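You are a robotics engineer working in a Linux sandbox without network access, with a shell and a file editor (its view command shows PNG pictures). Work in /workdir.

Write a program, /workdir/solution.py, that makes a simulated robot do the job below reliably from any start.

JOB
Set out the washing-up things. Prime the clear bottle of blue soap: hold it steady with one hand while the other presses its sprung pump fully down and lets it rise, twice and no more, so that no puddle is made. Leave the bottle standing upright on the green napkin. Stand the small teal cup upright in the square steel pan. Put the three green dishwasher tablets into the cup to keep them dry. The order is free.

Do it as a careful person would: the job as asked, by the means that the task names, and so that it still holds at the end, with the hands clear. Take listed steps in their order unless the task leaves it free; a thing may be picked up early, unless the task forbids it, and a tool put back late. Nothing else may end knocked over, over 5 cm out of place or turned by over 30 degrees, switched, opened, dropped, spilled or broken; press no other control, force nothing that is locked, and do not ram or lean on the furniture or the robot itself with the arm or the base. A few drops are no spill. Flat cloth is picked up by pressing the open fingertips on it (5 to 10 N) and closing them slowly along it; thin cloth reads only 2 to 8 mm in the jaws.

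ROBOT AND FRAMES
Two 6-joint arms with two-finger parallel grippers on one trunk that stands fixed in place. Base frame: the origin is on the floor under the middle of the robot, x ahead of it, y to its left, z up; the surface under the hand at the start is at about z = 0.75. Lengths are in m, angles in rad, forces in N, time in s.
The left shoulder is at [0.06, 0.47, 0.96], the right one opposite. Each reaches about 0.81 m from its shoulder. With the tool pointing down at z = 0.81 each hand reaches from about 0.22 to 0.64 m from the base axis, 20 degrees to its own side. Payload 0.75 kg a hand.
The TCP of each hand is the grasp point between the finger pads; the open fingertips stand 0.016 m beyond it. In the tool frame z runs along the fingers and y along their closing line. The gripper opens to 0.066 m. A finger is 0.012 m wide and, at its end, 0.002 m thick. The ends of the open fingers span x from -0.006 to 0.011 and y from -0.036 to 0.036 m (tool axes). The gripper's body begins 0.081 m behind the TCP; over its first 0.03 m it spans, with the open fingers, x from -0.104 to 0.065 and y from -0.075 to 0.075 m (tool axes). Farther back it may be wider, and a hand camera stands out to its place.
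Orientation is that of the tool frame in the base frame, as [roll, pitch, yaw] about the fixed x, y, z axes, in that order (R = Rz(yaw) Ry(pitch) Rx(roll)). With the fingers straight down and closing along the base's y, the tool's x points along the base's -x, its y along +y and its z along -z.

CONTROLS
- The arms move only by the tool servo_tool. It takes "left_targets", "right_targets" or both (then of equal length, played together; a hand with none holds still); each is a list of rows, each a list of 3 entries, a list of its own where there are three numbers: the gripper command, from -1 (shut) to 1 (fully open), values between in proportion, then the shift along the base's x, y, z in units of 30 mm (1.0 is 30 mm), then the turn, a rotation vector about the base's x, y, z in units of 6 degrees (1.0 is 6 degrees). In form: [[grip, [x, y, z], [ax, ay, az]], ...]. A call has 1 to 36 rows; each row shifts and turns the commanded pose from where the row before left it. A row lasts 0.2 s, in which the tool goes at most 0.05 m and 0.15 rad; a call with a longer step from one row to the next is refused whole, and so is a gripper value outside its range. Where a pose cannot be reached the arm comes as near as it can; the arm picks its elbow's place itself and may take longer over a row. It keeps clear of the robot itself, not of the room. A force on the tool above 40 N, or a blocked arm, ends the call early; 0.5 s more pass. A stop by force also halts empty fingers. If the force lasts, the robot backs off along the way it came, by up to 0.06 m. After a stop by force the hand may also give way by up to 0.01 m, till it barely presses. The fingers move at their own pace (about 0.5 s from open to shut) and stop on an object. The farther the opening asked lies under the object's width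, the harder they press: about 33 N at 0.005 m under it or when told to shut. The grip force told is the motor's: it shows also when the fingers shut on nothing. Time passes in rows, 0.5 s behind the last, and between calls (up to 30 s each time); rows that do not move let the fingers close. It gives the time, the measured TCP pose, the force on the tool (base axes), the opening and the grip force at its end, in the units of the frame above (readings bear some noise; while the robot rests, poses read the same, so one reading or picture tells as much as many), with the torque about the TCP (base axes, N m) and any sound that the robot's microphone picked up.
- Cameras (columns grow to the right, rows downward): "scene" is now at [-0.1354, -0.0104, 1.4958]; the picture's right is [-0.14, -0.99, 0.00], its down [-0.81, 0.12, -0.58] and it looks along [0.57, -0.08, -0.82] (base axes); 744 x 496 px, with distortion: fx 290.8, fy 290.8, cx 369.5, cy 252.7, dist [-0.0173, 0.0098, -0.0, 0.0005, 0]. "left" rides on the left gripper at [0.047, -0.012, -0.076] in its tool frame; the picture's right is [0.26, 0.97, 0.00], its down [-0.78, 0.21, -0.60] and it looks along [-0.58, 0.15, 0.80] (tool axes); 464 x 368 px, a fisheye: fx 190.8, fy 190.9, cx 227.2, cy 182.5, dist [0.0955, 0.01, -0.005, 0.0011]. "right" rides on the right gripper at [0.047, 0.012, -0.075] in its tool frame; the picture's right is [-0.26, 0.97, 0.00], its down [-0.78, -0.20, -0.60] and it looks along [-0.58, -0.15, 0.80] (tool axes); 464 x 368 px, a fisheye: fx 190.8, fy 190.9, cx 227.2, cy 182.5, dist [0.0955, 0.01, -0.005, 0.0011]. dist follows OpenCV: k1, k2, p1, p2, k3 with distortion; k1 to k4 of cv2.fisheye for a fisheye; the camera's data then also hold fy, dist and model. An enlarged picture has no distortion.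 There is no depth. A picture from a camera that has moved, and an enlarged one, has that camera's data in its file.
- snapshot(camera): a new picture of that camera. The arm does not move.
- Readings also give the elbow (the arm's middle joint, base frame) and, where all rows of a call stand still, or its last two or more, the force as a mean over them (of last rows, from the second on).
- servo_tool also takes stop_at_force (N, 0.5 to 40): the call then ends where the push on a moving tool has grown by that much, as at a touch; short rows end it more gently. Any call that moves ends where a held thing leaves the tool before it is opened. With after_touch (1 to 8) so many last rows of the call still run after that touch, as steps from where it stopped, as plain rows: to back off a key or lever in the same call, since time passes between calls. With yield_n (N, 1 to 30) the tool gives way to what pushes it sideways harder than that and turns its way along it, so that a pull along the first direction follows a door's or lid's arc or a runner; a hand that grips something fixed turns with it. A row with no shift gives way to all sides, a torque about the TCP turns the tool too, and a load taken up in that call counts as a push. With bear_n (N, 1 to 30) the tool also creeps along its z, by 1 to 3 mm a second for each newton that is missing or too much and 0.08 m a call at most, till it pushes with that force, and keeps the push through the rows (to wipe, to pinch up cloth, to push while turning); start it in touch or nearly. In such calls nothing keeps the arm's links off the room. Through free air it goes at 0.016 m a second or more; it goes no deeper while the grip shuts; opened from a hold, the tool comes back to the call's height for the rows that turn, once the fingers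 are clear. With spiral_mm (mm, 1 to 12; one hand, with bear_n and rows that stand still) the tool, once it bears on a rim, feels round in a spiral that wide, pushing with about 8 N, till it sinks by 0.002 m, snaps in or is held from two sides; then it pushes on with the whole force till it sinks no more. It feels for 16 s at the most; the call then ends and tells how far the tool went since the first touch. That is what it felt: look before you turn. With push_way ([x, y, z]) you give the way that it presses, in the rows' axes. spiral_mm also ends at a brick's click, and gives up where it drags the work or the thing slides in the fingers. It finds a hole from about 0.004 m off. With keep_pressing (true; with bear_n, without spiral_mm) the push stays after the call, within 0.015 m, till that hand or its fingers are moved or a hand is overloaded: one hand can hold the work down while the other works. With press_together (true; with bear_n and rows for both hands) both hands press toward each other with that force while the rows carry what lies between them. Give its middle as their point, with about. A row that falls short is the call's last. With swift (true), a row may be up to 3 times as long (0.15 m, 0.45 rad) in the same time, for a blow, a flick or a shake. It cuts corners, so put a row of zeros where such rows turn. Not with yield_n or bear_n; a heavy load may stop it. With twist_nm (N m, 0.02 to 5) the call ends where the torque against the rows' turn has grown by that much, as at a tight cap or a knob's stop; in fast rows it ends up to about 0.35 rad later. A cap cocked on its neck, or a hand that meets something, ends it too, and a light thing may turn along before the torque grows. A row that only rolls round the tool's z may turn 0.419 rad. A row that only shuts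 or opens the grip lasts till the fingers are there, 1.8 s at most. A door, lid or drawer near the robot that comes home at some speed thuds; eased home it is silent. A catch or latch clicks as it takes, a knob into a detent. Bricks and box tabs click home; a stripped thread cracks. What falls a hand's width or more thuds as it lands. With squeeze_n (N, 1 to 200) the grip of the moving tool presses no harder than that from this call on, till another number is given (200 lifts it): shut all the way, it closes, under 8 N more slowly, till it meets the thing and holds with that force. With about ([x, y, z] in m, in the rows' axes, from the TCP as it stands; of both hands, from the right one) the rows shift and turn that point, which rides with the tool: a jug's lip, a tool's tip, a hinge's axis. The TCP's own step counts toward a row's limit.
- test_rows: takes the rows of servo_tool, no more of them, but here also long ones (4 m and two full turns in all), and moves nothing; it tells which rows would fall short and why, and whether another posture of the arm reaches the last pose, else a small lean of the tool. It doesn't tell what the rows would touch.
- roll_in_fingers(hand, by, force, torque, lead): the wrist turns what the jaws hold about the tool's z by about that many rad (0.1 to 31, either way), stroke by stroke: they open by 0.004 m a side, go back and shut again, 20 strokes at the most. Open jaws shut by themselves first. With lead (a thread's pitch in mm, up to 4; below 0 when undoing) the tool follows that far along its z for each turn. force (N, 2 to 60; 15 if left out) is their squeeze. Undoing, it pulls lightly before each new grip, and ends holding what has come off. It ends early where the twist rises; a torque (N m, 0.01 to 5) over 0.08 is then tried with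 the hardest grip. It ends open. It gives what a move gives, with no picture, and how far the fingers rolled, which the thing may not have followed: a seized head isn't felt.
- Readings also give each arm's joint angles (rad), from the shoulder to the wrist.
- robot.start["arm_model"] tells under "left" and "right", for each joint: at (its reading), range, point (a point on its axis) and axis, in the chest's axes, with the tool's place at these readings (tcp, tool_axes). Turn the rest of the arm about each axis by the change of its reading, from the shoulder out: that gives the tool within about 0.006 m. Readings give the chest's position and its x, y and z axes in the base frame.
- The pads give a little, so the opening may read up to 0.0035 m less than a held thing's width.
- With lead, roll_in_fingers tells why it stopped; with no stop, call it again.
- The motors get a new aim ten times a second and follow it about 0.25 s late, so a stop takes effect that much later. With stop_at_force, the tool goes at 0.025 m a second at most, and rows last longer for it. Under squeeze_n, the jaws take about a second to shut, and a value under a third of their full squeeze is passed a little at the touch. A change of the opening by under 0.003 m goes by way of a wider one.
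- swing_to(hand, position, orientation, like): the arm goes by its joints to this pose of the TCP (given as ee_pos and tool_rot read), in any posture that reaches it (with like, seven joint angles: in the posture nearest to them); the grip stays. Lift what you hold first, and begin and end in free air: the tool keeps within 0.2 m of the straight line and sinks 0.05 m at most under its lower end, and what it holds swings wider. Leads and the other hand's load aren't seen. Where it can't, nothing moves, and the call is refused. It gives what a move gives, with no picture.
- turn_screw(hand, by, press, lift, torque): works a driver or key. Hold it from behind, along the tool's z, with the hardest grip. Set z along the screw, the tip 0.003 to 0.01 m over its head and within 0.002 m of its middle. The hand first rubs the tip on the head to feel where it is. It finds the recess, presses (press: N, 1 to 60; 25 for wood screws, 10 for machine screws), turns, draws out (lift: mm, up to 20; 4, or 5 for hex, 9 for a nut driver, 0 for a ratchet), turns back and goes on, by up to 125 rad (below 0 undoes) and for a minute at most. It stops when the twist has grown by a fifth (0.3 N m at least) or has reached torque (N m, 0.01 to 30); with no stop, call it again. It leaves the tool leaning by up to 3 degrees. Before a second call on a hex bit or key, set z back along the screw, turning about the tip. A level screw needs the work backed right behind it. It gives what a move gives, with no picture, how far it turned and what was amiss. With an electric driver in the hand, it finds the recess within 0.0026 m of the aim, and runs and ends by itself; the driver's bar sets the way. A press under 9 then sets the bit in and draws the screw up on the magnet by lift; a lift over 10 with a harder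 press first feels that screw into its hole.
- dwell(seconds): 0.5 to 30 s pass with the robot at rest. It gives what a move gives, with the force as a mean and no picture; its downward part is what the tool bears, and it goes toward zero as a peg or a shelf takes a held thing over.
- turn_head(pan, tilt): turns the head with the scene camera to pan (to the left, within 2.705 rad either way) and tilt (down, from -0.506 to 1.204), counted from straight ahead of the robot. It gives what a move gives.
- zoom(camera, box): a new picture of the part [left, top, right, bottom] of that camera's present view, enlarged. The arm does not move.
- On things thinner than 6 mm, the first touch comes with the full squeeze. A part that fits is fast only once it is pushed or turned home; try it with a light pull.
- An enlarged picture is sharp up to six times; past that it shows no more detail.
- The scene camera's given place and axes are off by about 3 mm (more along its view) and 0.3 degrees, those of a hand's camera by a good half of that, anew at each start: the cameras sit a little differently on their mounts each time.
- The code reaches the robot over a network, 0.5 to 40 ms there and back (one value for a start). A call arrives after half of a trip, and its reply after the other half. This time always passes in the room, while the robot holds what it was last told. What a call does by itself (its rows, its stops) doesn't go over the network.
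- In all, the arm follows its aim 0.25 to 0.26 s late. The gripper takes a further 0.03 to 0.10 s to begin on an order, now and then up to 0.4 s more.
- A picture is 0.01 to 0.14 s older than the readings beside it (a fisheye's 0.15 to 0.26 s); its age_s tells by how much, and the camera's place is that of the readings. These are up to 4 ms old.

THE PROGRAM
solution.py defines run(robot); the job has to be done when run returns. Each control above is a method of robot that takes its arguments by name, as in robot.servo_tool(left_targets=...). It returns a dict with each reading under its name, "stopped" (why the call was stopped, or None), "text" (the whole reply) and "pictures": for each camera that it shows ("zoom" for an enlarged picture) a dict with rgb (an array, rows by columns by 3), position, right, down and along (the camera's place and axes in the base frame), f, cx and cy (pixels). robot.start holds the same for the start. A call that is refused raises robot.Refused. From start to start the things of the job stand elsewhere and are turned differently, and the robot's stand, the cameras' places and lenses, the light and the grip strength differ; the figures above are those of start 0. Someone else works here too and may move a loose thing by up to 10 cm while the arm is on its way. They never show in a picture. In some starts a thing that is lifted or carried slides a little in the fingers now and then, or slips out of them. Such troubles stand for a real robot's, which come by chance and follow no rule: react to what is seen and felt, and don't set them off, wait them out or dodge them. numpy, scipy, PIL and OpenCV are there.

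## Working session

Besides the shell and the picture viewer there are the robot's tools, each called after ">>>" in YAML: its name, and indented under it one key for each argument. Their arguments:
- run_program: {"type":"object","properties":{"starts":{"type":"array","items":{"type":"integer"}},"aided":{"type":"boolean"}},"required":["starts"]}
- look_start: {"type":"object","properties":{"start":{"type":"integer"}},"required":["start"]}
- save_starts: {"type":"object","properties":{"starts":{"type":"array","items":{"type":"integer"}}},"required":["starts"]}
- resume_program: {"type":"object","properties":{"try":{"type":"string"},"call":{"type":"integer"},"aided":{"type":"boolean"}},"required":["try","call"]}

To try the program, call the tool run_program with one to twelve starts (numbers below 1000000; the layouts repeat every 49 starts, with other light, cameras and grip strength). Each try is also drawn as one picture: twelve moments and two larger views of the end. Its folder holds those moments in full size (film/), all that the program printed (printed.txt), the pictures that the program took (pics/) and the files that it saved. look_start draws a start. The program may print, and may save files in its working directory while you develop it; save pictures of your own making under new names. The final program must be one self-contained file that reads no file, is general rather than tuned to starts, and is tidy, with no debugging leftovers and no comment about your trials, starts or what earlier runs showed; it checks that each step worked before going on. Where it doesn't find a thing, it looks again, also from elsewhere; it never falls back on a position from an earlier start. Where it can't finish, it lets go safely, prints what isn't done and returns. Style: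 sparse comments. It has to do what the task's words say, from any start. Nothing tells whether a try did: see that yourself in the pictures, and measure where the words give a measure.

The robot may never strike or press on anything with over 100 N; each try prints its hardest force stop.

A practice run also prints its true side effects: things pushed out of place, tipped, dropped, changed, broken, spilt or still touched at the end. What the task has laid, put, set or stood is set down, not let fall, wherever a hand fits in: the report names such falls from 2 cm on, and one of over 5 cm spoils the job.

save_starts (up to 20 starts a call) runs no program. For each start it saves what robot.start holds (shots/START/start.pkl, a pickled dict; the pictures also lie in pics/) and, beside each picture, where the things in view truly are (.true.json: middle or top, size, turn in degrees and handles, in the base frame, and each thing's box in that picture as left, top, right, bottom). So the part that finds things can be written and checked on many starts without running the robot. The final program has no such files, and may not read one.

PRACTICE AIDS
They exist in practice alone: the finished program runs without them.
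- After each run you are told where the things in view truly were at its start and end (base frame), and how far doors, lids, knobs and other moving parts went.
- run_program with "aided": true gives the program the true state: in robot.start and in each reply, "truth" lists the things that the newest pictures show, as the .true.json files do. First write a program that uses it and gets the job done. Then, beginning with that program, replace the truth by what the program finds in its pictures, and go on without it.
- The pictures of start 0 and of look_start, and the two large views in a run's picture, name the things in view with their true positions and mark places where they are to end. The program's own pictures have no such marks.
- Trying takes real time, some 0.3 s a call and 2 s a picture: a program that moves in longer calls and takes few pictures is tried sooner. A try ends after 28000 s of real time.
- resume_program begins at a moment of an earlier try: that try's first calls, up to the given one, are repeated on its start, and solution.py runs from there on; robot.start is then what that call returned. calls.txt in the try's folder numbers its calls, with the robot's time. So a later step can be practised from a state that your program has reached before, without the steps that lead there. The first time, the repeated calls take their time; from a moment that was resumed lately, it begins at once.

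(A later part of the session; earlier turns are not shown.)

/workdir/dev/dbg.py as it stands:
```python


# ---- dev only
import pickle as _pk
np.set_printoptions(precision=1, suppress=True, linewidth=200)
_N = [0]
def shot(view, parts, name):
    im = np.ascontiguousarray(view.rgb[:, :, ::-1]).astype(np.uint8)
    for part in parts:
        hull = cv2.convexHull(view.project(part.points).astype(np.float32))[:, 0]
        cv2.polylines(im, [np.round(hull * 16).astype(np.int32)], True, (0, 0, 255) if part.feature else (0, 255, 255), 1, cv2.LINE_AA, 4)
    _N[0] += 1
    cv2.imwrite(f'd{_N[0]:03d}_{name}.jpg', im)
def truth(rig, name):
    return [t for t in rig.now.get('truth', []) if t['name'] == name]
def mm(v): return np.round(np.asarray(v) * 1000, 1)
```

```bash
cd /workdir && ls && wc -l src/* && cat dev/build.sh && cat src/a_core.py
```

```text
dev
pics
runs
shots
solution.py
src
start0
  538 src/a_core.py
  355 src/b_plan.py
  158 src/c_see.py
  359 src/d_job.py
 1410 total
cd /workdir
case $1 in
trace) cat src/a_core.py src/b_plan.py src/c_see.py src/d_job.py dev/dbg.py dev/trace.py > solution.py;;
final) cat src/a_core.py src/b_plan.py src/c_see.py src/d_job.py > solution.py;;
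esac
python -c "import ast; ast.parse(open('solution.py').read())"
"""Prime the soap bottle, stand it on the napkin, put the tablets in the cup and the cup in the pan."""
from collections import namedtuple
from copy import copy
from functools import lru_cache, partial
from itertools import islice, product

import cv2
import numpy as np
from scipy.ndimage import gaussian_filter1d, map_coordinates
from scipy.spatial import cKDTree
from scipy.spatial.transform import Rotation

TABLE = 0.75
UP = np.array([0.0, 0.0, 1.0])
DEG = np.pi / 180


class Trouble(Exception):
    """A step did not work out; the caller looks again and retries."""


def norm(v):
    return float(np.linalg.norm(v))


def wrap(angle, period=2 * np.pi):
    return (angle + period / 2) % period - period / 2


def level(azimuth):
    return np.array([np.cos(azimuth), np.sin(azimuth), 0.0])


def bearing(v):
    return float(np.arctan2(v[1], v[0]))


def at_height(p, z):
    return np.array([p[0], p[1], z])


def turn(vector):
    return Rotation.from_rotvec(vector).as_matrix()


def turn_of(R):
    return Rotation.from_matrix(R).as_rotvec()


def about(axis, angle):
    c, s = np.cos(angle), np.sin(angle)
    i, j = (axis + 1) % 3, (axis + 2) % 3
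    R = np.eye(3)
    R[i, i], R[i, j], R[j, i], R[j, j] = c, -s, s, c
    return R


# ---------------------------------------------------------------- arms

SHOULDER = {"left": np.array([0.06, 0.47, 0.96]), "right": np.array([0.06, -0.47, 0.96])}
MIRROR = {"left": -1, "right": 1}
UPPER_ARM, FOREARM, HAND, ELBOW_BEND = 0.3059, 0.3, 0.1998, 0.1974
JOINT_LOW = np.array([-3.05, -1.81, 0.04, -3.05, -1.83, -3.05])
JOINT_HIGH = np.array([3.05, 1.22, 3.10, 3.05, 2.19, 3.05])
FRICTION_LAG = np.array([0.0035, 0.019, 0.010, 0.006, 0.006, 0.006])
LEVEL_TOOL = np.array([[0.0, 0.0, 1.0], [0.0, 1.0, 0.0], [-1.0, 0.0, 0.0]])
OPEN = 0.066
TIP = np.array([0.004, 0.0, 0.0155])


def tool(azimuth, pitch, roll=0.0):
    """Fingers along the azimuth, pitched down from level; with roll pi the camera is on top."""
    return about(2, azimuth) @ about(1, pitch) @ LEVEL_TOOL @ about(2, roll)


def forward(side, q):
    s = MIRROR[side]
    upper, fore = q[1] + ELBOW_BEND, q[1] + q[2]
    waist = about(2, s * q[0])
    wrist = waist @ [UPPER_ARM * np.sin(upper) + FOREARM * np.sin(fore), 0,
                     UPPER_ARM * np.cos(upper) + FOREARM * np.cos(fore)]
    R = waist @ about(1, fore - np.pi / 2) @ about(0, s * q[3]) @ about(1, q[4]) @ about(0, s * q[5]) @ LEVEL_TOOL
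    return SHOULDER[side] + wrist + HAND * R[:, 2], R


def stretch(side, p, R):
    return norm(p - HAND * R[:, 2] - SHOULDER[side])


def inverse(side, p, R, bend):
    """Joint angles for a tool pose, with the wrist bent down (+1) or up (-1)."""
    s = MIRROR[side]
    w = p - HAND * R[:, 2] - SHOULDER[side]
    span = min(norm(w), UPPER_ARM + FOREARM - 1e-4)
    slope = np.arctan2(np.hypot(w[0], w[1]), w[2])
    upper = slope - np.arccos((UPPER_ARM ** 2 + span ** 2 - FOREARM ** 2) / (2 * UPPER_ARM * span))
    fore = slope + np.arccos((FOREARM ** 2 + span ** 2 - UPPER_ARM ** 2) / (2 * FOREARM * span))
    M = (about(2, bearing(w)) @ about(1, fore - np.pi / 2)).T @ R @ LEVEL_TOOL.T
    return np.array([s * bearing(w), upper - ELBOW_BEND, fore - upper + ELBOW_BEND,
                     s * np.arctan2(bend * M[1, 0], -bend * M[2, 0]), bend * np.arccos(np.clip(M[0, 0], -1, 1)),
                     s * np.arctan2(bend * M[0, 1], bend * M[0, 2])])


def finger(width, sign, *sections):
    """Points round a finger at some distances from its tip, in tool axes."""
    return np.array([[x, sign * (width / 2 + y), TIP[2] - d] for d in sections
                     for x in np.linspace(-0.0006 - 0.36 * d, 0.0089 + 0.205 * d, 3)
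                     for y in (0.09 * d, 0.0025 + 0.4 * d)])


class Arm:
    def __init__(self, rig, side):
        self.rig, self.side = rig, side
        self.lag = np.zeros(6)
        self.opening = OPEN
        self.mount = np.zeros(3)
        self.load = None

    def read(self, name):
        return np.array(self.rig.now[f"{self.side}_{name}"], float)

    @property
    def p(self):
        return self.read("ee_pos")

    @property
    def R(self):
        return Rotation.from_euler("xyz", self.read("tool_rot")).as_matrix()

    @property
    def q(self):
        return np.delete(self.read("joint angles"), 2)

    @property
    def bend(self):
        return 1 if self.q[4] > 0 else -1

    @property
    def width(self):
        return float(self.read("grip_width"))

    def send(self, rows, **options):
        """Play rows, and keep track of where each joint stands within its friction play."""
        before = self.q
        p, R = forward(self.side, before + self.lag)
        for _, shift, spin in rows:
            p, R = p + 0.03 * np.array(shift), turn(6 * DEG * np.array(spin)) @ R
        stopped = self.rig.call("servo_tool", **{self.side + "_targets": rows}, **options)["stopped"]
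        play = wrap(inverse(self.side, p, R, self.bend) - self.q)
        self.lag = np.zeros(6) if stopped else np.clip(play, -FRICTION_LAG, FRICTION_LAG)
        return stopped

    def row(self, shift=(0, 0, 0), spin=(0, 0, 0)):
        grip = float(np.clip(2 * self.opening / OPEN - 1, -1, 1))
        return [grip, [float(v) / 0.03 for v in shift], [float(v) / (6 * DEG) for v in spin]]

    def move(self, p, R=None, step=0.024, **options):
        """Go in a straight line, leading each joint by its friction lag. Gives the reason of a stop."""
        p0, R0 = self.p, self.R
        spin = np.zeros(3) if R is None else turn_of(R @ R0.T)
        count = int(np.ceil(max(norm(p - p0) / step, norm(spin) / 0.1, 1)))
        q, lag = inverse(self.side, p0, R0, self.bend), self.lag
        aim = forward(self.side, q + lag)
        rows = []
        for t in np.arange(1, count + 1) / count:
            q, before = inverse(self.side, p0 + t * (p - p0), turn(t * spin) @ R0, self.bend), q
            change = wrap(q - before)
            lag = np.where(np.abs(change) > 0.002 / count, np.sign(change) * FRICTION_LAG, lag)
            aim, last = forward(self.side, q + lag), aim
            shift, twist = aim[0] - last[0], turn_of(aim[1] @ last[1].T)
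            parts = int(np.ceil(max(norm(shift) / 0.045, norm(twist) / 0.14, 1)))
            rows += [self.row(shift / parts, twist / parts)] * parts
        for i in range(0, len(rows), 36):
            stopped = self.send(rows[i:i + 36], **options)
            if stopped:
                return stopped
        self.lag = lag
        return None

    def go(self, p, R=None, step=0.024, within=None):
        """A move through free air, repeated until the reading is close enough."""
        R = self.R if R is None else R
        for _ in range(3):
            stopped = self.move(p, R, step)
            if stopped:
                raise Trouble(f"the {self.side} arm was stopped: {stopped}")
            if within is None or norm(self.p - p) < within:
                return

    def swing(self, goal):
        """Go by the joints to these angles, in short stretches so that the way is known."""
        start = self.q
        count = int(np.abs(goal - start).max() / 1.2) + 1
        for t in np.arange(1, count + 1) / count:
            q = start + t * (goal - start)
            p, R = forward(self.side, q)
            reply = self.rig.call("swing_to", hand=self.side, position=p.tolist(), like=np.insert(q, 2, 0).tolist(),
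                                  orientation=Rotation.from_matrix(R).as_euler("xyz").tolist())
            if reply["stopped"]:
                raise Trouble(f"the {self.side} arm was stopped: {reply['stopped']}")
        self.lag = np.sign(goal - start) * FRICTION_LAG

    def press(self, force, seconds=2.0, **options):
        """Creep straight down until the tool bears with this force."""
        return self.send([self.row()] * round(seconds / 0.2), bear_n=force, push_way=[0, 0, -1], **options)

    def rise(self, height):
        """Lift by at least this much, also when the command lies below the tool after a push."""
        goal = self.p[2] + height
        for _ in range(12):
            missing = goal - self.p[2]
            if missing < 0.002:
                return
            self.send([self.row(UP * (missing + 0.006) / 3)] * 3)
        raise Trouble(f"the {self.side} arm does not rise")

    def jaws(self, opening, **options):
        self.opening = opening
        self.send([self.row()], **options)
        return self.width

    def look(self, target, radius):
        """An enlarged picture of a ball round the target, with the fingers masked out."""
        view = self.rig.zoom(self.side, self.camera(), target, radius)
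        view.position = view.position - self.R @ self.mount
        for sign in (-1, 1):
            view.hide(finger(self.width, sign, 0, 0.06) @ self.R.T + self.p)
        if self.load is not None:
            view.hide(self.load @ self.R.T + self.p)
        return view

    def camera(self):
        start = self.rig.start
        view = View(start["pictures"][self.side])
        R = self.R @ Rotation.from_euler("xyz", start[self.side + "_tool_rot"]).as_matrix().T
        view.position = self.p + R @ (view.position - start[self.side + "_ee_pos"])
        view.axes = R @ view.axes
        return view

    def find_mount(self):
        """The camera sits a little off its given place; the fingertips in its picture show how far."""
        view = self.rig.zoom(self.side, self.camera(), self.p + self.R @ TIP, 0.055)

        def shape(x):
            return [Part((finger(self.width, sign, *span) + x) @ self.R.T + self.p, feature, hiders)
                    for span, feature, pair in (((0, 0.045), "black", ([2], [3])), ((0.044, 0.05), None, ([], [])))
                    for sign, hiders in zip((1, -1), pair)]

        x, quality = fit(view, shape, np.zeros(3), [0.002] * 3, (14, 8, 4, 2))
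        if quality > 0.5 and norm(x) < 0.007:
            self.mount = x


class Rig:
    def __init__(self, robot):
        self.robot = robot
        self.start = robot.start
        self.now = dict(robot.start)
        self.scene = View(robot.start["pictures"]["scene"])
        self.left, self.right = Arm(self, "left"), Arm(self, "right")

    def call(self, name, **arguments):
        try:
            reply = getattr(self.robot, name)(**arguments)
        except self.robot.Refused as refusal:
            raise Trouble(f"{name} was refused: {refusal}") from None
        self.now.update(reply)
        return reply

    def zoom(self, name, camera, target, radius):
        ball = np.vstack([np.eye(3), -np.eye(3)]) @ camera.axes.T * radius + target
        return self.enlarge(name, camera, ball[[0, 1, 3, 4]])

    def enlarge(self, name, camera, points):
        uv = camera.project(points)
        low = np.clip(uv.min(0), 0, camera.size - 40)
        high = np.clip(uv.max(0), low + 30, camera.size - 1)
        return View(self.call("zoom", camera=name, box=[int(v) for v in (*low, *high)])["pictures"]["zoom"])


# ---------------------------------------------------------------- pictures

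Part = namedtuple("Part", "points feature hiders", defaults=(None, ()))


class View:
    def __init__(self, picture):
        self.rgb = np.asarray(picture["rgb"], np.float32)
        self.size = np.array(self.rgb.shape[1::-1])
        self.position = np.array(picture["position"], float)
        u, _, v = np.linalg.svd(np.column_stack([picture[k] for k in ("right", "down", "along")]))
        self.axes = u @ v
        self.f = np.array([picture["f"], picture.get("fy", picture["f"])])
        self.centre = np.array([picture["cx"], picture["cy"]])
        self.model, self.dist = picture.get("model"), picture.get("dist")
        self.hidden = np.zeros(self.rgb.shape[:2], bool)
        self.features = {}

    def project(self, points):
        x, y, z = ((np.atleast_2d(points) - self.position) @ self.axes).T
        if self.model == "fisheye":
            r = np.hypot(x, y) + 1e-12
            angle = np.arctan2(r, z)
            scale = angle * np.polyval([*self.dist[::-1], 1], angle ** 2) / r
        else:
            scale = 1 / np.maximum(z, 0.005)
            if self.model:
                scale = scale * np.polyval([self.dist[1], self.dist[0], 1], (x * x + y * y) * scale ** 2)
        return np.column_stack([x * scale, y * scale]) * self.f + self.centre

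    def on_plane(self, uv, z):
        """Where pixels of an enlarged picture meet the level plane at z."""
        uv = np.atleast_2d(uv)
        rays = np.column_stack([(uv - self.centre) / self.f, np.ones(len(uv))]) @ self.axes.T
        return self.position + rays * ((z - self.position[2]) / rays[:, 2:])

    def pixels(self, length, at):
        return length * self.f[0] / max((at - self.position) @ self.axes[:, 2], 0.02)

    def covered(self, points, border=4):
        """The pixels within the points' outline, and a border round it."""
        hull = cv2.convexHull(np.round(self.project(points)).astype(np.int32))
        mask = cv2.fillConvexPoly(np.zeros(self.hidden.shape, np.uint8), hull, 1)
        return cv2.polylines(mask, [hull], True, 1, 2 * border + 1) > 0

    def hide(self, points):
        self.hidden |= self.covered(points)

    def shows(self, uv):
        x, y = np.clip(np.round(uv).astype(int), 0, self.size - 1).T
        return (uv > 3).all(1) & (uv < self.size - 4).all(1) & ~self.hidden[y, x]

    def feature(self, name):
        if name not in self.features:
            self.features[name] = cv2.GaussianBlur(colour(self.rgb, name), (0, 0), 0.8)
        return self.features[name]


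def colour(rgb, name):
    """How much each pixel looks like the named surface."""
    r, g, b = np.moveaxis(rgb, -1, 0)
    total = r + g + b + 30
    if name == "white":
        return 0.5 * np.log(np.minimum(np.minimum(r, g), b) + 40)
    if name == "black":
        return -0.5 * np.log(np.maximum(np.maximum(r, g), b) + 40)
    if name == "blue":
        return 2 * (b - np.maximum(r, g)) / total
    if name == "teal":
        return np.minimum((g + b - 2 * r) / total, 0.25)
    if name == "green":
        return 2 * (2 * g - r - b) / total
    raise ValueError(name)


def sample(image, uv):
    return map_coordinates(image, [uv[..., 1], uv[..., 0]], order=1, mode="nearest")


def outline(view, parts, index, gap):
    """Evenly spaced visible points on a convex part's outline: corner pairs, shares, pixels and normals."""
    uv = view.project(parts[index].points)
    a = cv2.convexHull(uv.astype(np.float32), returnPoints=False).ravel()
    b = np.roll(a, -1)
    side = uv[b] - uv[a]
    length = np.hypot(*side.T) + 1e-9
    end = np.cumsum(length)
    along = np.arange(gap / 2, end[-1], max(gap, end[-1] / 400))
    k = np.searchsorted(end, along)
    share = (1 - (end[k] - along) / length[k])[:, None]
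    pixel = uv[a[k]] + share * side[k]
    normal = side[k][:, ::-1] * [1, -1] / length[k, None]
    normal *= np.sign(np.sum((pixel - uv[a].mean(0)) * normal))
    keep = view.shows(pixel)
    for hider in parts[index].hiders:
        hull = cv2.convexHull(view.project(parts[hider].points).astype(np.float32))
        keep &= np.array([cv2.pointPolygonTest(hull, tuple(map(float, p)), True) < -3 for p in pixel], bool)
    return a[k][keep], b[k][keep], share[keep], pixel[keep], normal[keep]


def edges(image, pixel, normal, reach):
    """How far along each normal the image steps down most, and whether it clearly does."""
    offset = np.arange(-reach - 1.5, reach + 1.6, 0.5)
    line = pixel[:, None] + offset[:, None] * normal[:, None]
    aside = (normal[:, ::-1] * [1.5, -1.5])[:, None]
    profile = (sample(image, line) + sample(image, line + aside) + sample(image, line - aside)) / 3
    drop, offset = profile[:, :-4] - profile[:, 4:], offset[2:-2]
    peak = (drop[:, 1:-1] >= drop[:, :-2]) & (drop[:, 1:-1] > drop[:, 2:])
    score = np.where(peak, drop[:, 1:-1], 0) * np.exp(-0.5 * (offset[1:-1] / reach) ** 2)
    rows, k = np.arange(len(pixel)), score.argmax(1) + 1
    before, here, after = drop[rows, k - 1], drop[rows, k], drop[rows, k + 1]
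    distance = offset[k] + 0.25 * (before - after) / np.minimum(before - 2 * here + after, -1e-9)
    return distance, (score.max(1) > 0) & (here > 0.03)


def fit(view, shape, x0, sigma, reaches=(10, 6, 3, 2), gap=4):
    """Fit the outlines of shape(x) to the picture. Gives x and the share of the outline that was found."""
    x0, sigma = np.array(x0, float), np.array(sigma, float)
    x = x0.copy()
    for reach in reaches:
        parts, found, total = shape(x), [], 0
        for i, part in enumerate(parts):
            if part.feature:
                a, b, share, pixel, normal = outline(view, parts, i, gap)
                total += len(a)
                if len(a):
                    distance, ok = edges(view.feature(part.feature), pixel, normal, reach)
                    found.append((i, a[ok], b[ok], share[ok], normal[ok], (pixel + distance[:, None] * normal)[ok]))
        if sum(len(f[1]) for f in found) < 8:
            return x, 0.0

        def misfit(y):
            now = shape(y)
            return np.concatenate([
                np.sum((view.project(now[i].points[a] * (1 - share) + now[i].points[b] * share) - edge) * normal, 1)
                for i, a, b, share, normal, edge in found])

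        for _ in range(4):
            r = misfit(x)
            J = np.column_stack([(misfit(x + 0.01 * e) - r) / 0.01 for e in np.diag(sigma)])
            weight = 1 / (1 + (r / max(0.7, reach / 4)) ** 2) / 9
            H = J.T @ (J * weight[:, None]) + np.eye(len(x))
            x = x - sigma * np.linalg.solve(H, J.T @ (weight * r) + (x - x0) / sigma)
    return x, float(np.sum(np.abs(misfit(x)) < 1.5) / total)


def search(view, parts, reach, depths=(1,)):
    """The shift of the parts, up to reach across the view, that lays their outlines best on the picture."""
    middle = parts[0].points.mean(0)
    span = int(min(view.pixels(reach, middle), 150)) // 2 * 2 + 2
    shifts = np.arange(-span, span + 1, 2)
    nearness = 1 - 0.15 * (shifts[:, None] ** 2 + shifts ** 2) / span ** 2
    slopes = {name: [np.pad(g * ~view.hidden, span) for g in np.gradient(cv2.GaussianBlur(view.feature(name), (0, 0), 2))]
              for name in {part.feature for part in parts} - {None}}
    best = (-1, np.zeros(3))
    for depth in depths:
        away = (middle - view.position) * (depth - 1)
        moved = [part._replace(points=part.points + away) for part in parts]
        score, count = np.zeros(nearness.shape), 10
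        for i, part in enumerate(moved):
            if part.feature:
                pixel, normal = outline(view, moved, i, 6)[3:]
                for (x, y), (nx, ny) in zip(np.round(pixel).astype(int), normal):
                    gy, gx = (g[y:y + 2 * span + 1:2, x:x + 2 * span + 1:2] for g in slopes[part.feature])
                    score += np.clip(-(gx * nx + gy * ny) - 0.5 * np.abs(gx * ny - gy * nx), 0, 0.02)
                count += len(pixel)
        score *= nearness / count
        if score.max() > best[0]:
            row, column = np.unravel_index(score.argmax(), score.shape)
            across = view.axes[:, :2] @ shifts[[column, row]] / view.pixels(1, middle + away)
            best = (score.max(), away + across)
    return best[1]


def locate(view, shape, x0, sigma, reach, depths=(0.9, 0.95, 1, 1.05, 1.1)):
    x = np.array(x0, float)
    x[:3] += search(view, shape(x), reach, depths)
    return fit(view, shape, x, sigma)


# ---------------------------------------------------------------- the things
# A pose is [x, y, z, lean about x, lean about y, yaw] of the collar's middle, the cup's rim or a tablet's top.

COLLAR_Z, BOTTLE_RADIUS, BOTTLE_TOP, PUMP_TOP, STROKE, SPOUT = 0.144, 0.039, 0.013, 0.05, 0.013, 0.062
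CUP_HEIGHT, CUP_RADIUS, CUP_BORE = 0.075, 0.0317, 0.0285
TABLET = np.array([0.036, 0.026, 0.016])
PAN_HALF, PAN_HEIGHT, NAPKIN_HALF = 0.105, 0.045, 0.15


def ring(radius, z):
    angle = np.arange(40) * np.pi / 20
    return np.column_stack([radius * np.cos(angle), radius * np.sin(angle), np.full(40, z)])


def drum(radius, low, high):
    return np.vstack([ring(radius, low), ring(radius, high)])


def rounded(a, b, radius, z):
    angle = ((np.arange(4)[:, None] + np.linspace(0, 1, 5)) * np.pi / 2).ravel()
    corner = np.repeat([[1, 1], [-1, 1], [-1, -1], [1, -1]], 5, 0) * [a - radius, b - radius]
    return np.column_stack([corner + radius * np.column_stack([np.cos(angle), np.sin(angle)]), np.full(20, z)])


def frame(x):
    return turn([x[3], x[4], 0]) @ about(2, x[5])


def placed(parts, x):
    R = frame(x)
    return [part._replace(points=part.points @ R.T + x[:3]) for part in parts]


def pose(p, yaw=0.0):
    return np.array([*p, 0, 0, yaw], float)


NOZZLE = np.vstack([ring(0.0055, 0.02), ring(0.0045, 0.061)])[:, [2, 0, 1]] + [0, 0, 0.038]
BOTTLE_PARTS = [Part(drum(0.031, -0.008, 0.009), "white", [1, 4, 6]),
                Part(drum(0.021, 0.031, 0.0475), "white", [0, 2, 4, 6]),
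                Part(drum(0.0186, 0.0478, 0.0488), "black"),
                Part(drum(0.0367, -0.1405, -0.0805), "blue", [0, 1, 6]),
                Part(drum(0.011, 0.009, 0.031)),
                Part(ring(0.031, 0.009), "white", [1, 4, 6]),
                Part(NOZZLE)]
CUP_PARTS = [Part(np.vstack([ring(CUP_RADIUS - 0.001, 0), ring(CUP_RADIUS, -0.002),
                             ring(0.0278, -0.072), ring(0.026, -CUP_HEIGHT)]), "teal")]
TABLET_PARTS = [Part(np.vstack([rounded(0.0165, 0.0114, 0.0015, 0), rounded(0.018, 0.0129, 0.003, -0.002),
                                rounded(0.018, 0.0129, 0.003, -0.004)]), "green")]
PALE_TABLET_PARTS = [Part(np.vstack([rounded(0.0175, 0.0125, 0.003, z) for z in (-0.0005, -0.0155)]), "white")]


def bottle_shape(x):
    """A seventh number is how far the pump is down."""
    down = x[6] * UP if len(x) > 6 else 0
    return placed([part._replace(points=part.points - down) if i in (1, 2, 6) else part
                   for i, part in enumerate(BOTTLE_PARTS)], x)


def cup_shape(x):
    return placed(CUP_PARTS, x)


def tablet_shape(x):
    return placed(TABLET_PARTS, x)


def pale_tablet_shape(x):
    """A tablet that lies white side up, or on the napkin, stands out by its lightness alone."""
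    return placed(PALE_TABLET_PARTS, x)


def pan_shape(x):
    return placed([Part(rounded(PAN_HALF, PAN_HALF, 0.02, 0), "white")], x)


def napkin_shape(x):
    return placed([Part(rounded(NAPKIN_HALF, NAPKIN_HALF, 0.001, 0), "green")], x)
```

```bash
cd /workdir && cat src/b_plan.py
```

```text
# ---------------------------------------------------------------- planning

def block(low, high):
    axes = [np.linspace(a, b, int((b - a) / 0.02) + 2) for a, b in zip(low, high)]
    return np.stack(np.meshgrid(*axes), -1).reshape(-1, 3)


NAPKIN_GAP = 0.002
THINGS = ("bottle", "cup", "pan", "napkin")
HAND_BODY = np.vstack([block([-0.022, -0.075, -0.111], [0.022, 0.075, -0.081]),
                       block([-0.104, -0.025, -0.111], [-0.03, 0.025, -0.081]),
                       block([-0.125, -0.035, -0.2], [0.035, 0.035, -0.125]),
                       block([0.03, -0.027, -0.095], [0.065, 0.027, -0.06])])


@lru_cache(maxsize=None)
def fingers(width):
    return np.vstack([finger(width, sign, *np.arange(0, 0.09, 0.007)) for sign in (1, -1)])


def hand(p, R, width=OPEN):
    return np.vstack([fingers(round(width, 3)), HAND_BODY]) @ R.T + p


def forearm(side, p, R):
    q = inverse(side, p, R, 1)
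    back = -about(2, MIRROR[side] * q[0]) @ about(1, q[1] + q[2]) @ UP
    return p - HAND * R[:, 2] + np.outer(np.linspace(0, FOREARM, 11), back)


def posture(side, p, R):
    """How hard a pose is to hold, and the easiest joint angles for it; None when out of reach."""
    reach, options = stretch(side, p, R), []
    for bend in (1, -1) if reach < 0.592 else ():
        q = inverse(side, p, R, bend)
        margin = min(*(q - JOINT_LOW), *(JOINT_HIGH - q), abs(q[4]) - 0.25)
        if margin > 0.02:
            cramp = 3 * max(0, 0.5 - margin) + 30 * max(0, 0.12 - margin)
            options.append((max(0, reach - 0.55) / 0.03 + cramp + 0.05 * norm(q[3:]), q))
    return min(options, key=lambda option: option[0], default=None)


def outward(side, p):
    return bearing(p[:3] - SHOULDER[side])


def within_reach(side, p, R):
    while stretch(side, p, R) > 0.596 and norm((p - SHOULDER[side])[:2]) > 0.3:
        p = p - 0.002 * level(outward(side, p))
    return p, R


def post_gap(points, centre, radius, top):
    return np.maximum(np.hypot(*(points[:, :2] - centre[:2]).T) - radius, points[:, 2] - top)


def nozzle_gap(points, bottle, down=0.0):
    x, y, z = ((points - bottle[:3]) @ about(2, bottle[5])).T
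    return np.sqrt((x - np.clip(x, 0.02, 0.058)) ** 2 + y ** 2 + (z - np.clip(z, 0.038 - down, 0.038)) ** 2) - 0.0055


class Layout:
    """Poses of the things, None for one that is not in sight, and the attitudes of hands that have failed."""

    def __init__(self):
        self.bottle = self.cup = self.pan = self.napkin = None
        self.tablets, self.clutter, self.failures = [], [], []

    def clearance(self, points, skip=None):
        """The least distance from the points to the robot's own deck and to all things but one."""
        gaps = [np.maximum(points[:, 0] - 0.15, points[:, 2] - 0.835)]
        gaps += [post_gap(points, middle, radius, TABLE + 0.01) for middle, radius in self.clutter]
        if self.bottle is not None and self.bottle is not skip:
            gaps += [post_gap(points, self.bottle, BOTTLE_RADIUS, self.bottle[2] + BOTTLE_TOP),
                     post_gap(points, self.bottle, 0.021, self.bottle[2] + PUMP_TOP), nozzle_gap(points, self.bottle)]
        if self.cup is not None and self.cup is not skip:
            gaps.append(post_gap(points, self.cup, CUP_RADIUS, self.cup[2]))
        if self.pan is not None:
            inside = np.abs((points - self.pan[:3]) @ about(2, self.pan[5]))[:, :2].max(1)
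            gaps.append(np.maximum(np.abs(inside - PAN_HALF + 0.008) - 0.008, points[:, 2] - self.pan[2]))
        for tablet in self.tablets:
            if tablet is not skip:
                local = (points - tablet[:3]) @ about(2, tablet[5])
                gaps.append(np.maximum((np.abs(local[:, :2]) - TABLET[:2] / 2).max(1), local[:, 2]))
        return min(gap.min() for gap in gaps)

    def room(self, side, p, R, width, skip=None):
        """Clearance of a hand and its forearm; only the fingers may come near the table."""
        return min(self.clearance(hand(p, R, width), skip), self.clearance(forearm(side, p, R), skip) - 0.04,
                   (HAND_BODY @ R[2]).min() + p[2] - TABLE - 0.006)

    def passable(self, side, stops, width, skip):
        """Whether a hand can go straight from pose to pose, within its joints' ranges and clear of things."""
        start = posture(side, *stops[0])
        if start is None:
            return False
        q = start[1]
        for (p0, R0), (p1, R1) in zip(stops, stops[1:]):
            spin = turn_of(R1 @ R0.T)
            count = int(max(norm(p1 - p0) / 0.025, norm(spin) / 0.15)) + 1
            for t in np.arange(1, count + 1) / count:
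                p, R = p0 + t * (p1 - p0), turn(t * spin) @ R0
                q, before = inverse(side, p, R, np.sign(q[4])), q
                if (stretch(side, p, R) > 0.597 or np.abs(q - before).max() > 0.7 or abs(q[4]) < 0.2
                        or (q < JOINT_LOW).any() or (q > JOINT_HIGH).any() or self.room(side, p, R, width, skip) < 0.002):
                    return False
        return True

    def in_pan(self, p):
        return self.pan is not None and inset(self.pan, PAN_HALF, p) > 0

    def on_napkin(self, p):
        return inset(self.napkin, NAPKIN_HALF, p)

    def space(self, p, skip):
        """How far round a place on the table nothing stands or lies."""
        return self.clearance(at_height(p, TABLE)[None], skip)

    def ready_to_prime(self):
        """The soap will land on bare napkin, while the bottle is off the cloth, which would ruck up under a push."""
        drip = self.bottle[:3] + SPOUT * level(self.bottle[5])
        return (min(self.on_napkin(drip), self.space(drip, self.bottle)) > 0.012
                and self.on_napkin(self.bottle) < 0.01 - BOTTLE_RADIUS)


def inset(square, half, p):
    return half - np.abs((p[:3] - square[:3]) @ about(2, square[5]))[:2].max()


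def grid(middle, half, step):
    steps = np.arange(-half, half + 1e-6, step)
    return [np.array([middle[0] + x, middle[1] + y, middle[2]]) for x, y in product(steps, steps)]


def from_above(*heights):
    return tuple(height * UP for height in heights)


class Grip(namedtuple("Grip", "side R offset width way")):
    """In a thing's own axes: a hand's attitude, the place of its fingertips and the stages of its way there."""

    def pose(self, thing, shift=0.0):
        axes = frame(thing)
        return thing[:3] + axes @ (self.offset + shift - self.R @ TIP), axes @ self.R

    def stage(self, thing, shift):
        return within_reach(self.side, *self.pose(thing, shift))

    def cost(self, layout, thing, margin, skip=None):
        """Strain and tightness of this grip, infinite if it cannot be had."""
        p, R = self.pose(thing)
        strain = posture(self.side, p, R)
        room = layout.room(self.side, p, R, self.width, thing if skip is None else skip) if strain else -1
        if room < margin:
            return np.inf
        failures = sum(side == self.side and norm(R - tried) < 0.5 for side, tried in layout.failures)
        return strain[0] + 100 * max(0, 0.02 - room) + failures

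    def approachable(self, layout, thing):
        stops = [self.pose(thing)] + [self.stage(thing, shift) for shift in self.way[::-1]]
        return layout.passable(self.side, stops, self.width, thing)

    def nozzle_gap(self, shifts, width, down=0.0):
        return min(nozzle_gap(hand(*self.pose(np.zeros(6), shift), width), np.zeros(6), down).min() for shift in shifts)


def ranked(options):
    """The options whose first entry, the cost, is finite, cheapest first."""
    return sorted((option for option in options if np.isfinite(option[0])), key=lambda option: option[0])


def workable(layout, thing, options):
    return ((cost, grip) for cost, grip in ranked(options) if grip.approachable(layout, thing))


def holding_grips(layout, side):
    """The bottle is wider than the jaws, so the open fingers steady it by bearing on both sides of its shoulder."""
    bottle, options = layout.bottle, []
    for aside in range(-65, 66, 5):
        azimuth = outward(side, bottle) - bottle[5] + aside * DEG
        back = -level(azimuth)
        way = (0.07 * back + 0.05 * UP, 0.02 * back + 0.025 * UP, 0.004 * back + 0.009 * UP)
        grip = Grip(side, tool(azimuth, 27 * DEG, np.pi), (BOTTLE_TOP + 0.006) * UP + 0.008 * back, 0.06, way)
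        gap = grip.nozzle_gap((0.006 * back, -0.008 * back, *way[1:]), grip.width, STROKE)
        if gap > 0.004:
            cost = grip.cost(layout, bottle, 0.012) + abs(abs(aside) - 25) * DEG + 300 * max(0, 0.012 - gap)
            options.append((cost, grip))
    return workable(layout, bottle, options)


def pushing_grips(layout, side):
    """The shut fingertips on the middle of the pump."""
    bottle, options = layout.bottle, []
    for aside, pitch in product(range(-45, 46, 15), (35, 45, 55, 65)):
        R = tool(outward(side, bottle) - bottle[5] + aside * DEG, pitch * DEG)
        grip = Grip(side, R, (PUMP_TOP + 0.006) * UP, 0.0, from_above(0.065, 0.032, 0.013))
        if grip.nozzle_gap([0.0], 0.0) > 0.004:
            options.append((grip.cost(layout, bottle, 0.012) + (abs(aside) + 2 * abs(pitch - 55)) * DEG, grip))
    return workable(layout, bottle, options)


def plan_priming(layout):
    """The cost and the grips of the best pair of hands that keep apart."""
    bottle, pairs = layout.bottle, [(np.inf, None, None)]
    for holder, presser in (("right", "left"), ("left", "right")):
        holds = [(cost, hold, cKDTree(hand(*hold.pose(bottle), hold.width)))
                 for cost, hold in holding_grips(layout, holder)]
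        for push_cost, push in pushing_grips(layout, presser) if holds else ():
            points = hand(*push.pose(bottle, -0.01 * UP), 0.0)
            for cost, hold, body in holds:
                apart = body.query(points[points[:, 2] > bottle[2] + 0.065])[0].min()
                if apart > 0.028:
                    pairs.append((cost + push_cost + 100 * max(0, 0.05 - apart), hold, push))
    return min(pairs, key=lambda pair: pair[0])


def bottle_grips(layout, side):
    """The fingers take the pump's head from two sides, their tips so low that the pump cannot be pushed in."""
    bottle, options = layout.bottle, []
    for azimuth, pitch in product(np.radians(range(0, 360, 10)), np.radians(range(40, 131, 10))):
        height = BOTTLE_TOP + 0.002 + 0.005 * abs(np.cos(pitch))
        offset = height * UP + (0.033 - height) / np.tan(pitch) * level(azimuth)
        grip = Grip(side, tool(azimuth, pitch), offset, 0.06, from_above(0.085, 0.05, 0.025, 0.01))
        cost = grip.cost(layout, bottle, 0.012) + 1.5 * abs(pitch - 80 * DEG)
        if np.isfinite(cost):
            p, R = grip.pose(bottle)
            gap = min(grip.nozzle_gap([0.0], 0.038), grip.nozzle_gap([0.0], 0.05),
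                      grip.nozzle_gap(from_above(0, 0.012, 0.024), grip.width))
            if gap > 0.004 and layout.clearance(HAND_BODY @ R.T + p) > 0.01:
                options.append((cost + 300 * max(0, 0.012 - gap), grip))
    return workable(layout, bottle, options)


def tablet_grips(layout, tablet, side, quarters):
    """Grips across a tablet's width (even quarters) or length, if need be a little askew."""
    options = []
    for quarter, askew, tip, gap in product(quarters, (0, 10, -10, 20, -20), (-45, *range(-40, 41, 10), 45), (0.018, 0.012)):
        width = TABLET[1 - quarter % 2] + gap + 0.004 * bool(askew)
        grip = Grip(side, tool((90 * quarter + askew) * DEG, (90 + tip) * DEG), -0.007 * UP, width,
                    from_above(0.085, 0.045, 0.027, 0.013))
        options.append((grip.cost(layout, tablet, 0.004) + 0.04 * abs(tip) + 0.15 * abs(askew) + (gap < 0.015), grip))
    return workable(layout, tablet, options)


def dropping_grips(layout, depth):
    """The left hand's fingertips, with a tablet between them, this deep in the cup."""
    way, options = from_above(*(depth + np.array([0.065, 0.04, 0.022, 0.004]))), []
    for angle, tip in product(range(0, 360, 20), (0, -10, -20)):
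        grip = Grip("left", tool(angle * DEG, (90 + tip) * DEG), -depth * UP, TABLET[1], way)
        options.append((grip.cost(layout, layout.cup, 0.012) + 0.1 * abs(tip), grip))
    return workable(layout, layout.cup, options)


def cup_grips(layout):
    """One finger inside the cup and one outside."""
    options = []
    for angle, tip, inner in product(range(0, 360, 20), (0, 10, -10, 20, -20, 30), (1, -1)):
        offset = inner * (CUP_RADIUS - 0.002) * level((angle + 90) * DEG) - 0.014 * UP
        grip = Grip("left", tool(angle * DEG, (90 + tip) * DEG), offset, 0.02, from_above(0.08, 0.045, 0.022))
        options.append((grip.cost(layout, layout.cup, 0.01) + 0.05 * abs(tip), grip))
    return workable(layout, layout.cup, options)


def room_round(layout, p):
    """How far round a point, at its height, there is nothing but the bottle."""
    for radius in np.arange(0.03, 0.065, 0.002):
        if layout.clearance(ring(radius, 0) + p, layout.bottle) < 0.001:
            return radius
    return 0.065


def bottle_way(layout, goal):
    """The bottle's shortest low way to the goal: how high to lift it, and a place to pass."""
    start, goal = at_height(layout.bottle, TABLE), at_height(goal, TABLE)
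    sideways = level(bearing(goal - start) + np.pi / 2)
    vias = [start + share * (goal - start) + aside * sideways
            for aside in (0, 0.03, -0.03, 0.06, -0.06, 0.1, -0.1) for share in (0.5, 0.25, 0.0, -0.15)]
    for lift in (0.018, 0.034):
        low = (lift - 0.014) * UP
        need = min(BOTTLE_RADIUS + 0.02, room_round(layout, start + low) - 0.002)
        for via in vias:
            if all(room_round(layout, p + low) > need for p in [*np.linspace(start, via, 12), *np.linspace(via, goal, 20)]):
                return lift, via
    return CUP_HEIGHT + 0.02, vias[0]


def priming_places(layout):
    """Poses for the bottle beside the napkin, in reach of both arms, with the nozzle over the cloth."""
    places, trial = [], copy(layout)
    for quarter, along in product(range(4), np.arange(-0.125, 0.126, 0.025)):
        yaw = layout.napkin[5] + quarter * np.pi / 2
        p = layout.napkin[:3] - (NAPKIN_HALF + BOTTLE_RADIUS + NAPKIN_GAP) * level(yaw) + along * level(yaw + np.pi / 2)
        trial.bottle = pose(at_height(p, TABLE + COLLAR_Z), yaw)
        if norm((p - SHOULDER["left"])[:2]) < 0.78 and layout.space(p, layout.bottle) > BOTTLE_RADIUS + 0.015 \
                and layout.space(p + SPOUT * level(yaw), layout.bottle) > 0.025:
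            places.append((0.5 * plan_priming(trial)[0] + 20 * max(0, abs(along) - 0.1), trial.bottle))
    return ranked(places)


def any_turn(places):
    return [(cost, pose(p, yaw)) for cost, p in places for yaw in np.radians(range(0, 360, 20))]


def napkin_places(layout):
    middle = at_height(layout.napkin, TABLE + COLLAR_Z)
    places = [(30 * norm(p - middle), p) for p in grid(middle, 0.06, 0.02)
              if layout.on_napkin(p) > 0.095 and layout.space(p, layout.bottle) > BOTTLE_RADIUS + 0.015]
    return any_turn(ranked(places)[:9])


def halfway_places(layout, thing, middle, radius):
    """Free places near a point, for handing a thing on or taking a new grip."""
    places = [(20 * norm(p - middle), p) for p in grid(middle, 0.12, 0.03)
              if not layout.in_pan(p) and layout.space(p, thing) > radius]
    return any_turn(ranked(places)[:5])


def pan_places(layout):
    middle = at_height(layout.pan, TABLE + 0.004 + CUP_HEIGHT)
    return any_turn((25 * gap, middle - gap * level(outward("left", middle))) for gap in (0, 0.015, 0.03, 0.045))


Carry = namedtuple("Carry", "grip lift places")


def plan_carry(layout, thing, grips, goals, way):
    """The cheapest way to take the thing to one of the goals; way(goal) gives the lift and the places to pass."""
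    options, ways = [], {}
    for (grip_cost, grip), (goal_cost, goal) in product(islice(grips, 60), goals):
        angle = wrap(goal[5] - thing[5])
        strain = posture(grip.side, *grip.pose(goal))
        if strain:
            options.append((grip_cost + goal_cost + strain[0] + 0.5 * abs(angle), grip, goal, angle))
    for _, grip, goal, angle in ranked(options)[:300]:
        if np.isfinite(grip.cost(layout, goal, 0.006, thing)):
            if tuple(goal[:2]) not in ways:
                ways[tuple(goal[:2])] = way(goal)
            lift, via = ways[tuple(goal[:2])]
            places = [thing, pose(at_height(via, goal[2]), thing[5] + angle / 2), goal]
            stops = [grip.pose(thing)] + [grip.stage(place, lift * UP) for place in places]
            if layout.passable(grip.side, stops, grip.width, thing):
                return Carry(grip, lift, places)
    return None


def plan_bottle(layout, goals):
    carries = (plan_carry(layout, layout.bottle, bottle_grips(layout, side), goals, partial(bottle_way, layout))
               for side in ("right", "left"))
    return next(filter(None, carries), None)


def over_the_pan(thing, goal):
    return PAN_HEIGHT + 0.018, (thing[:3] + goal[:3]) / 2
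```

```bash
cd /workdir && cat src/c_see.py
```

```text
# ---------------------------------------------------------------- finding the things

CELL = 0.002
CELLS = np.moveaxis(np.mgrid[0.17:0.8:CELL, -0.54:0.5:CELL, 0:1][..., 0], 0, -1)
WORK_AREA = np.array([[x, y, TABLE] for x in (0.19, 0.8) for y in (-0.47, 0.45)])
STANDING = [0.01, 0.01, 0.001, 1e-4, 1e-4, 0.1]
WOOD = np.array([1.25, 1, 0.88], np.float32)


def balance(view):
    """Take out the colour cast, going by the wood of the table."""
    uv = view.project(CELLS[::8, ::8].reshape(-1, 3) + TABLE * UP)
    x, y = uv[view.shows(uv)].astype(int).T
    colours = view.rgb[y, x]
    redness = colours[:, 0] / (colours.sum(1) + 30)
    wood = np.median(colours[redness > np.median(redness)], 0)
    view.rgb *= WOOD * wood[1] / wood


def hsv(view):
    return cv2.split(cv2.cvtColor(cv2.GaussianBlur(view.rgb, (0, 0), 0.7), cv2.COLOR_RGB2HSV))


def tinted(view, low, high, least):
    hue, saturation, _ = hsv(view)
    return (hue > low) & (hue < high) & (saturation > least)


def top_view(view, mask, z):
    """A mask of the picture as seen from straight above, true for what lies at the height z."""
    uv = view.project(CELLS.reshape(-1, 3) + z * UP).reshape(len(CELLS), -1, 2)
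    return cv2.remap(np.float32(mask & ~view.hidden), np.float32(uv), None, cv2.INTER_LINEAR)


def best_patch(view, mask, z, half_length, half_width, rim=1):
    """Score and pose of the rectangle at the height z, or of its rim, that the mask fills best and no farther."""
    plan, best = top_view(view, mask, z), (0, None)
    span = int(1.5 * half_length / CELL) + 8
    x, y = np.mgrid[-span:span + 1, -span:span + 1] * CELL
    for yaw in np.radians(range(0, 90 if half_length == half_width else 180, 4)):
        c, s = np.cos(yaw), np.sin(yaw)
        beyond = np.maximum(np.abs(c * x + s * y) - half_length, np.abs(c * y - s * x) - half_width)
        inside, border = (beyond < 0) & (beyond > -rim), (beyond > 0.003) & (beyond < 0.012)
        score = cv2.filter2D(plan, -1, inside / inside.sum() - border / border.sum(), borderType=cv2.BORDER_CONSTANT)
        if score.max() > best[0]:
            best = (score.max(), pose(CELLS.reshape(-1, 3)[score.argmax()] + z * UP, yaw))
    return best


def settle(view, shape, x, reach):
    """Fit a thing that stands upright at a known height; None if too little of its outline shows."""
    shifted = view.project(x[:3] + search(view, shape(x), reach))
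    x, quality = fit(view, shape, pose(view.on_plane(shifted, x[2])[0], x[5]), STANDING, (6, 4, 3, 2))
    return pose(x[:3], x[5]) if quality > 0.4 else None


def nozzle_yaw(view, bottle):
    white, yaws, scores = view.feature("white"), np.radians(range(360)), []
    for yaw in yaws:
        axis = bottle[:3] + np.outer(np.linspace(0.028, 0.056, 12), level(yaw)) + 0.038 * UP
        aside = np.cross(level(yaw), axis[0] - view.position)
        aside *= 0.0075 / norm(aside)
        middle, left, right = (sample(white, view.project(axis + k * aside)) for k in (0, 1, -1))
        scores.append(np.sort(middle)[2] + np.clip(middle - left, -0.1, 0.1).mean() + np.clip(middle - right, -0.1, 0.1).mean())
    return yaws[gaussian_filter1d(scores, 2, mode="wrap").argmax()]


def find_bottle(view):
    score, x = best_patch(view, tinted(view, 215, 265, 0.25), TABLE + 0.035, 0.04, 0.04)
    bottle = settle(view, bottle_shape, pose(at_height(x, TABLE + COLLAR_Z)), 0.035) if score > 0.2 else None
    return None if bottle is None else pose(bottle[:3], nozzle_yaw(view, bottle))


def find_cup(view):
    score, x = best_patch(view, tinted(view, 155, 200, 0.4), TABLE + CUP_HEIGHT / 2, 0.035, 0.035)
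    return settle(view, cup_shape, pose(at_height(x, TABLE + CUP_HEIGHT)), 0.025) if score > 0.3 else None


def find_pan(view):
    white = view.feature("white")
    shiny = white > cv2.GaussianBlur(white, (0, 0), 8) + 0.05
    score, x = best_patch(view, shiny, TABLE + PAN_HEIGHT, PAN_HALF, PAN_HALF, rim=0.007)
    return settle(view, pan_shape, x, 0.01) if score > 0.3 else None


def find_napkin(view):
    score, x = best_patch(view, tinted(view, 85, 160, 0.15), TABLE, NAPKIN_HALF, NAPKIN_HALF)
    return settle(view, napkin_shape, x, 0.01) if score > 0.5 else None


def hide_thing(view, parts):
    for part in parts:
        view.hide(part.points)


def find_tablets(view, layout, expected):
    """Tablets are lighter than the napkin, and white on their underside."""
    _, saturation, value = hsv(view)
    green = tinted(view, 85, 160, 0.08)
    napkin, pan = (view.covered(shape(x)[0].points) if x is not None else np.zeros_like(green)
                   for shape, x in ((napkin_shape, layout.napkin), (pan_shape, layout.pan)))
    cloth = np.median(value[napkin & green]) if (napkin & green).sum() > 500 else 100
    masks = [green & (value > np.where(napkin, 1.13, 0.8) * cloth), (saturation < 0.15) & (value > cloth) & ~pan]
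    tablets = []
    for mask, least, most in zip(masks, (0.5, 0.8), (3, expected)):
        while len(tablets) < most:
            score, tablet = best_patch(view, mask, TABLE + TABLET[2], *TABLET[:2] / 2)
            if score < least:
                break
            tablets.append(tablet)
            mask &= ~view.covered(tablet_shape(tablet)[0].points, 1)
    return tablets


def find_clutter(view, napkin):
    """Middle and radius of whatever else lies on the napkin."""
    within = np.abs((CELLS + TABLE * UP - napkin[:3]) @ frame(napkin)).max(2) < NAPKIN_HALF - 0.008
    other = within & (top_view(view, ~tinted(view, 85, 160, 0.15), TABLE) > 0.8)
    count, labels = cv2.connectedComponents(cv2.dilate(np.uint8(other), np.ones((7, 7))))
    spots = [np.float32(CELLS[other & (labels == label), :2]) for label in range(1, count)]
    return [(at_height(middle, TABLE), radius + 0.01)
            for middle, radius in (cv2.minEnclosingCircle(spot) for spot in spots if len(spot) > 20)]


def read_layout(view, loose_tablets):
    layout = Layout()
    balance(view)
    layout.bottle, layout.cup = find_bottle(view), find_cup(view)
    if layout.bottle is not None:
        hide_thing(view, bottle_shape(layout.bottle) + placed([Part(drum(BOTTLE_RADIUS, -COLLAR_Z, 0))], layout.bottle))
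    if layout.cup is not None:
        hide_thing(view, cup_shape(layout.cup))
    layout.pan, layout.napkin = find_pan(view), find_napkin(view)
    layout.tablets = find_tablets(view, layout, loose_tablets)
    for tablet in layout.tablets:
        hide_thing(view, tablet_shape(tablet))
    if layout.napkin is not None:
        layout.clutter = find_clutter(view, layout.napkin)
    return layout


def complete(layout, other):
    """Add what only a hand's camera has seen, shifted as the nearest thing that both layouts share."""
    shared = [(getattr(layout, name), getattr(other, name)) for name in THINGS]
    shared = [(known, seen) for known, seen in shared if known is not None and seen is not None]

    def shifted(x):
        known, seen = min(shared, key=lambda pair: norm(pair[1][:2] - x[:2]), default=(x, x))
        return x + pose(at_height(known - seen, 0))

    for name in THINGS:
        if getattr(layout, name) is None and getattr(other, name) is not None:
            setattr(layout, name, shifted(getattr(other, name)))
    for tablet in map(shifted, other.tablets):
        if all(norm(tablet[:2] - known[:2]) > 0.04 for known in layout.tablets):
            layout.tablets.append(tablet)
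```

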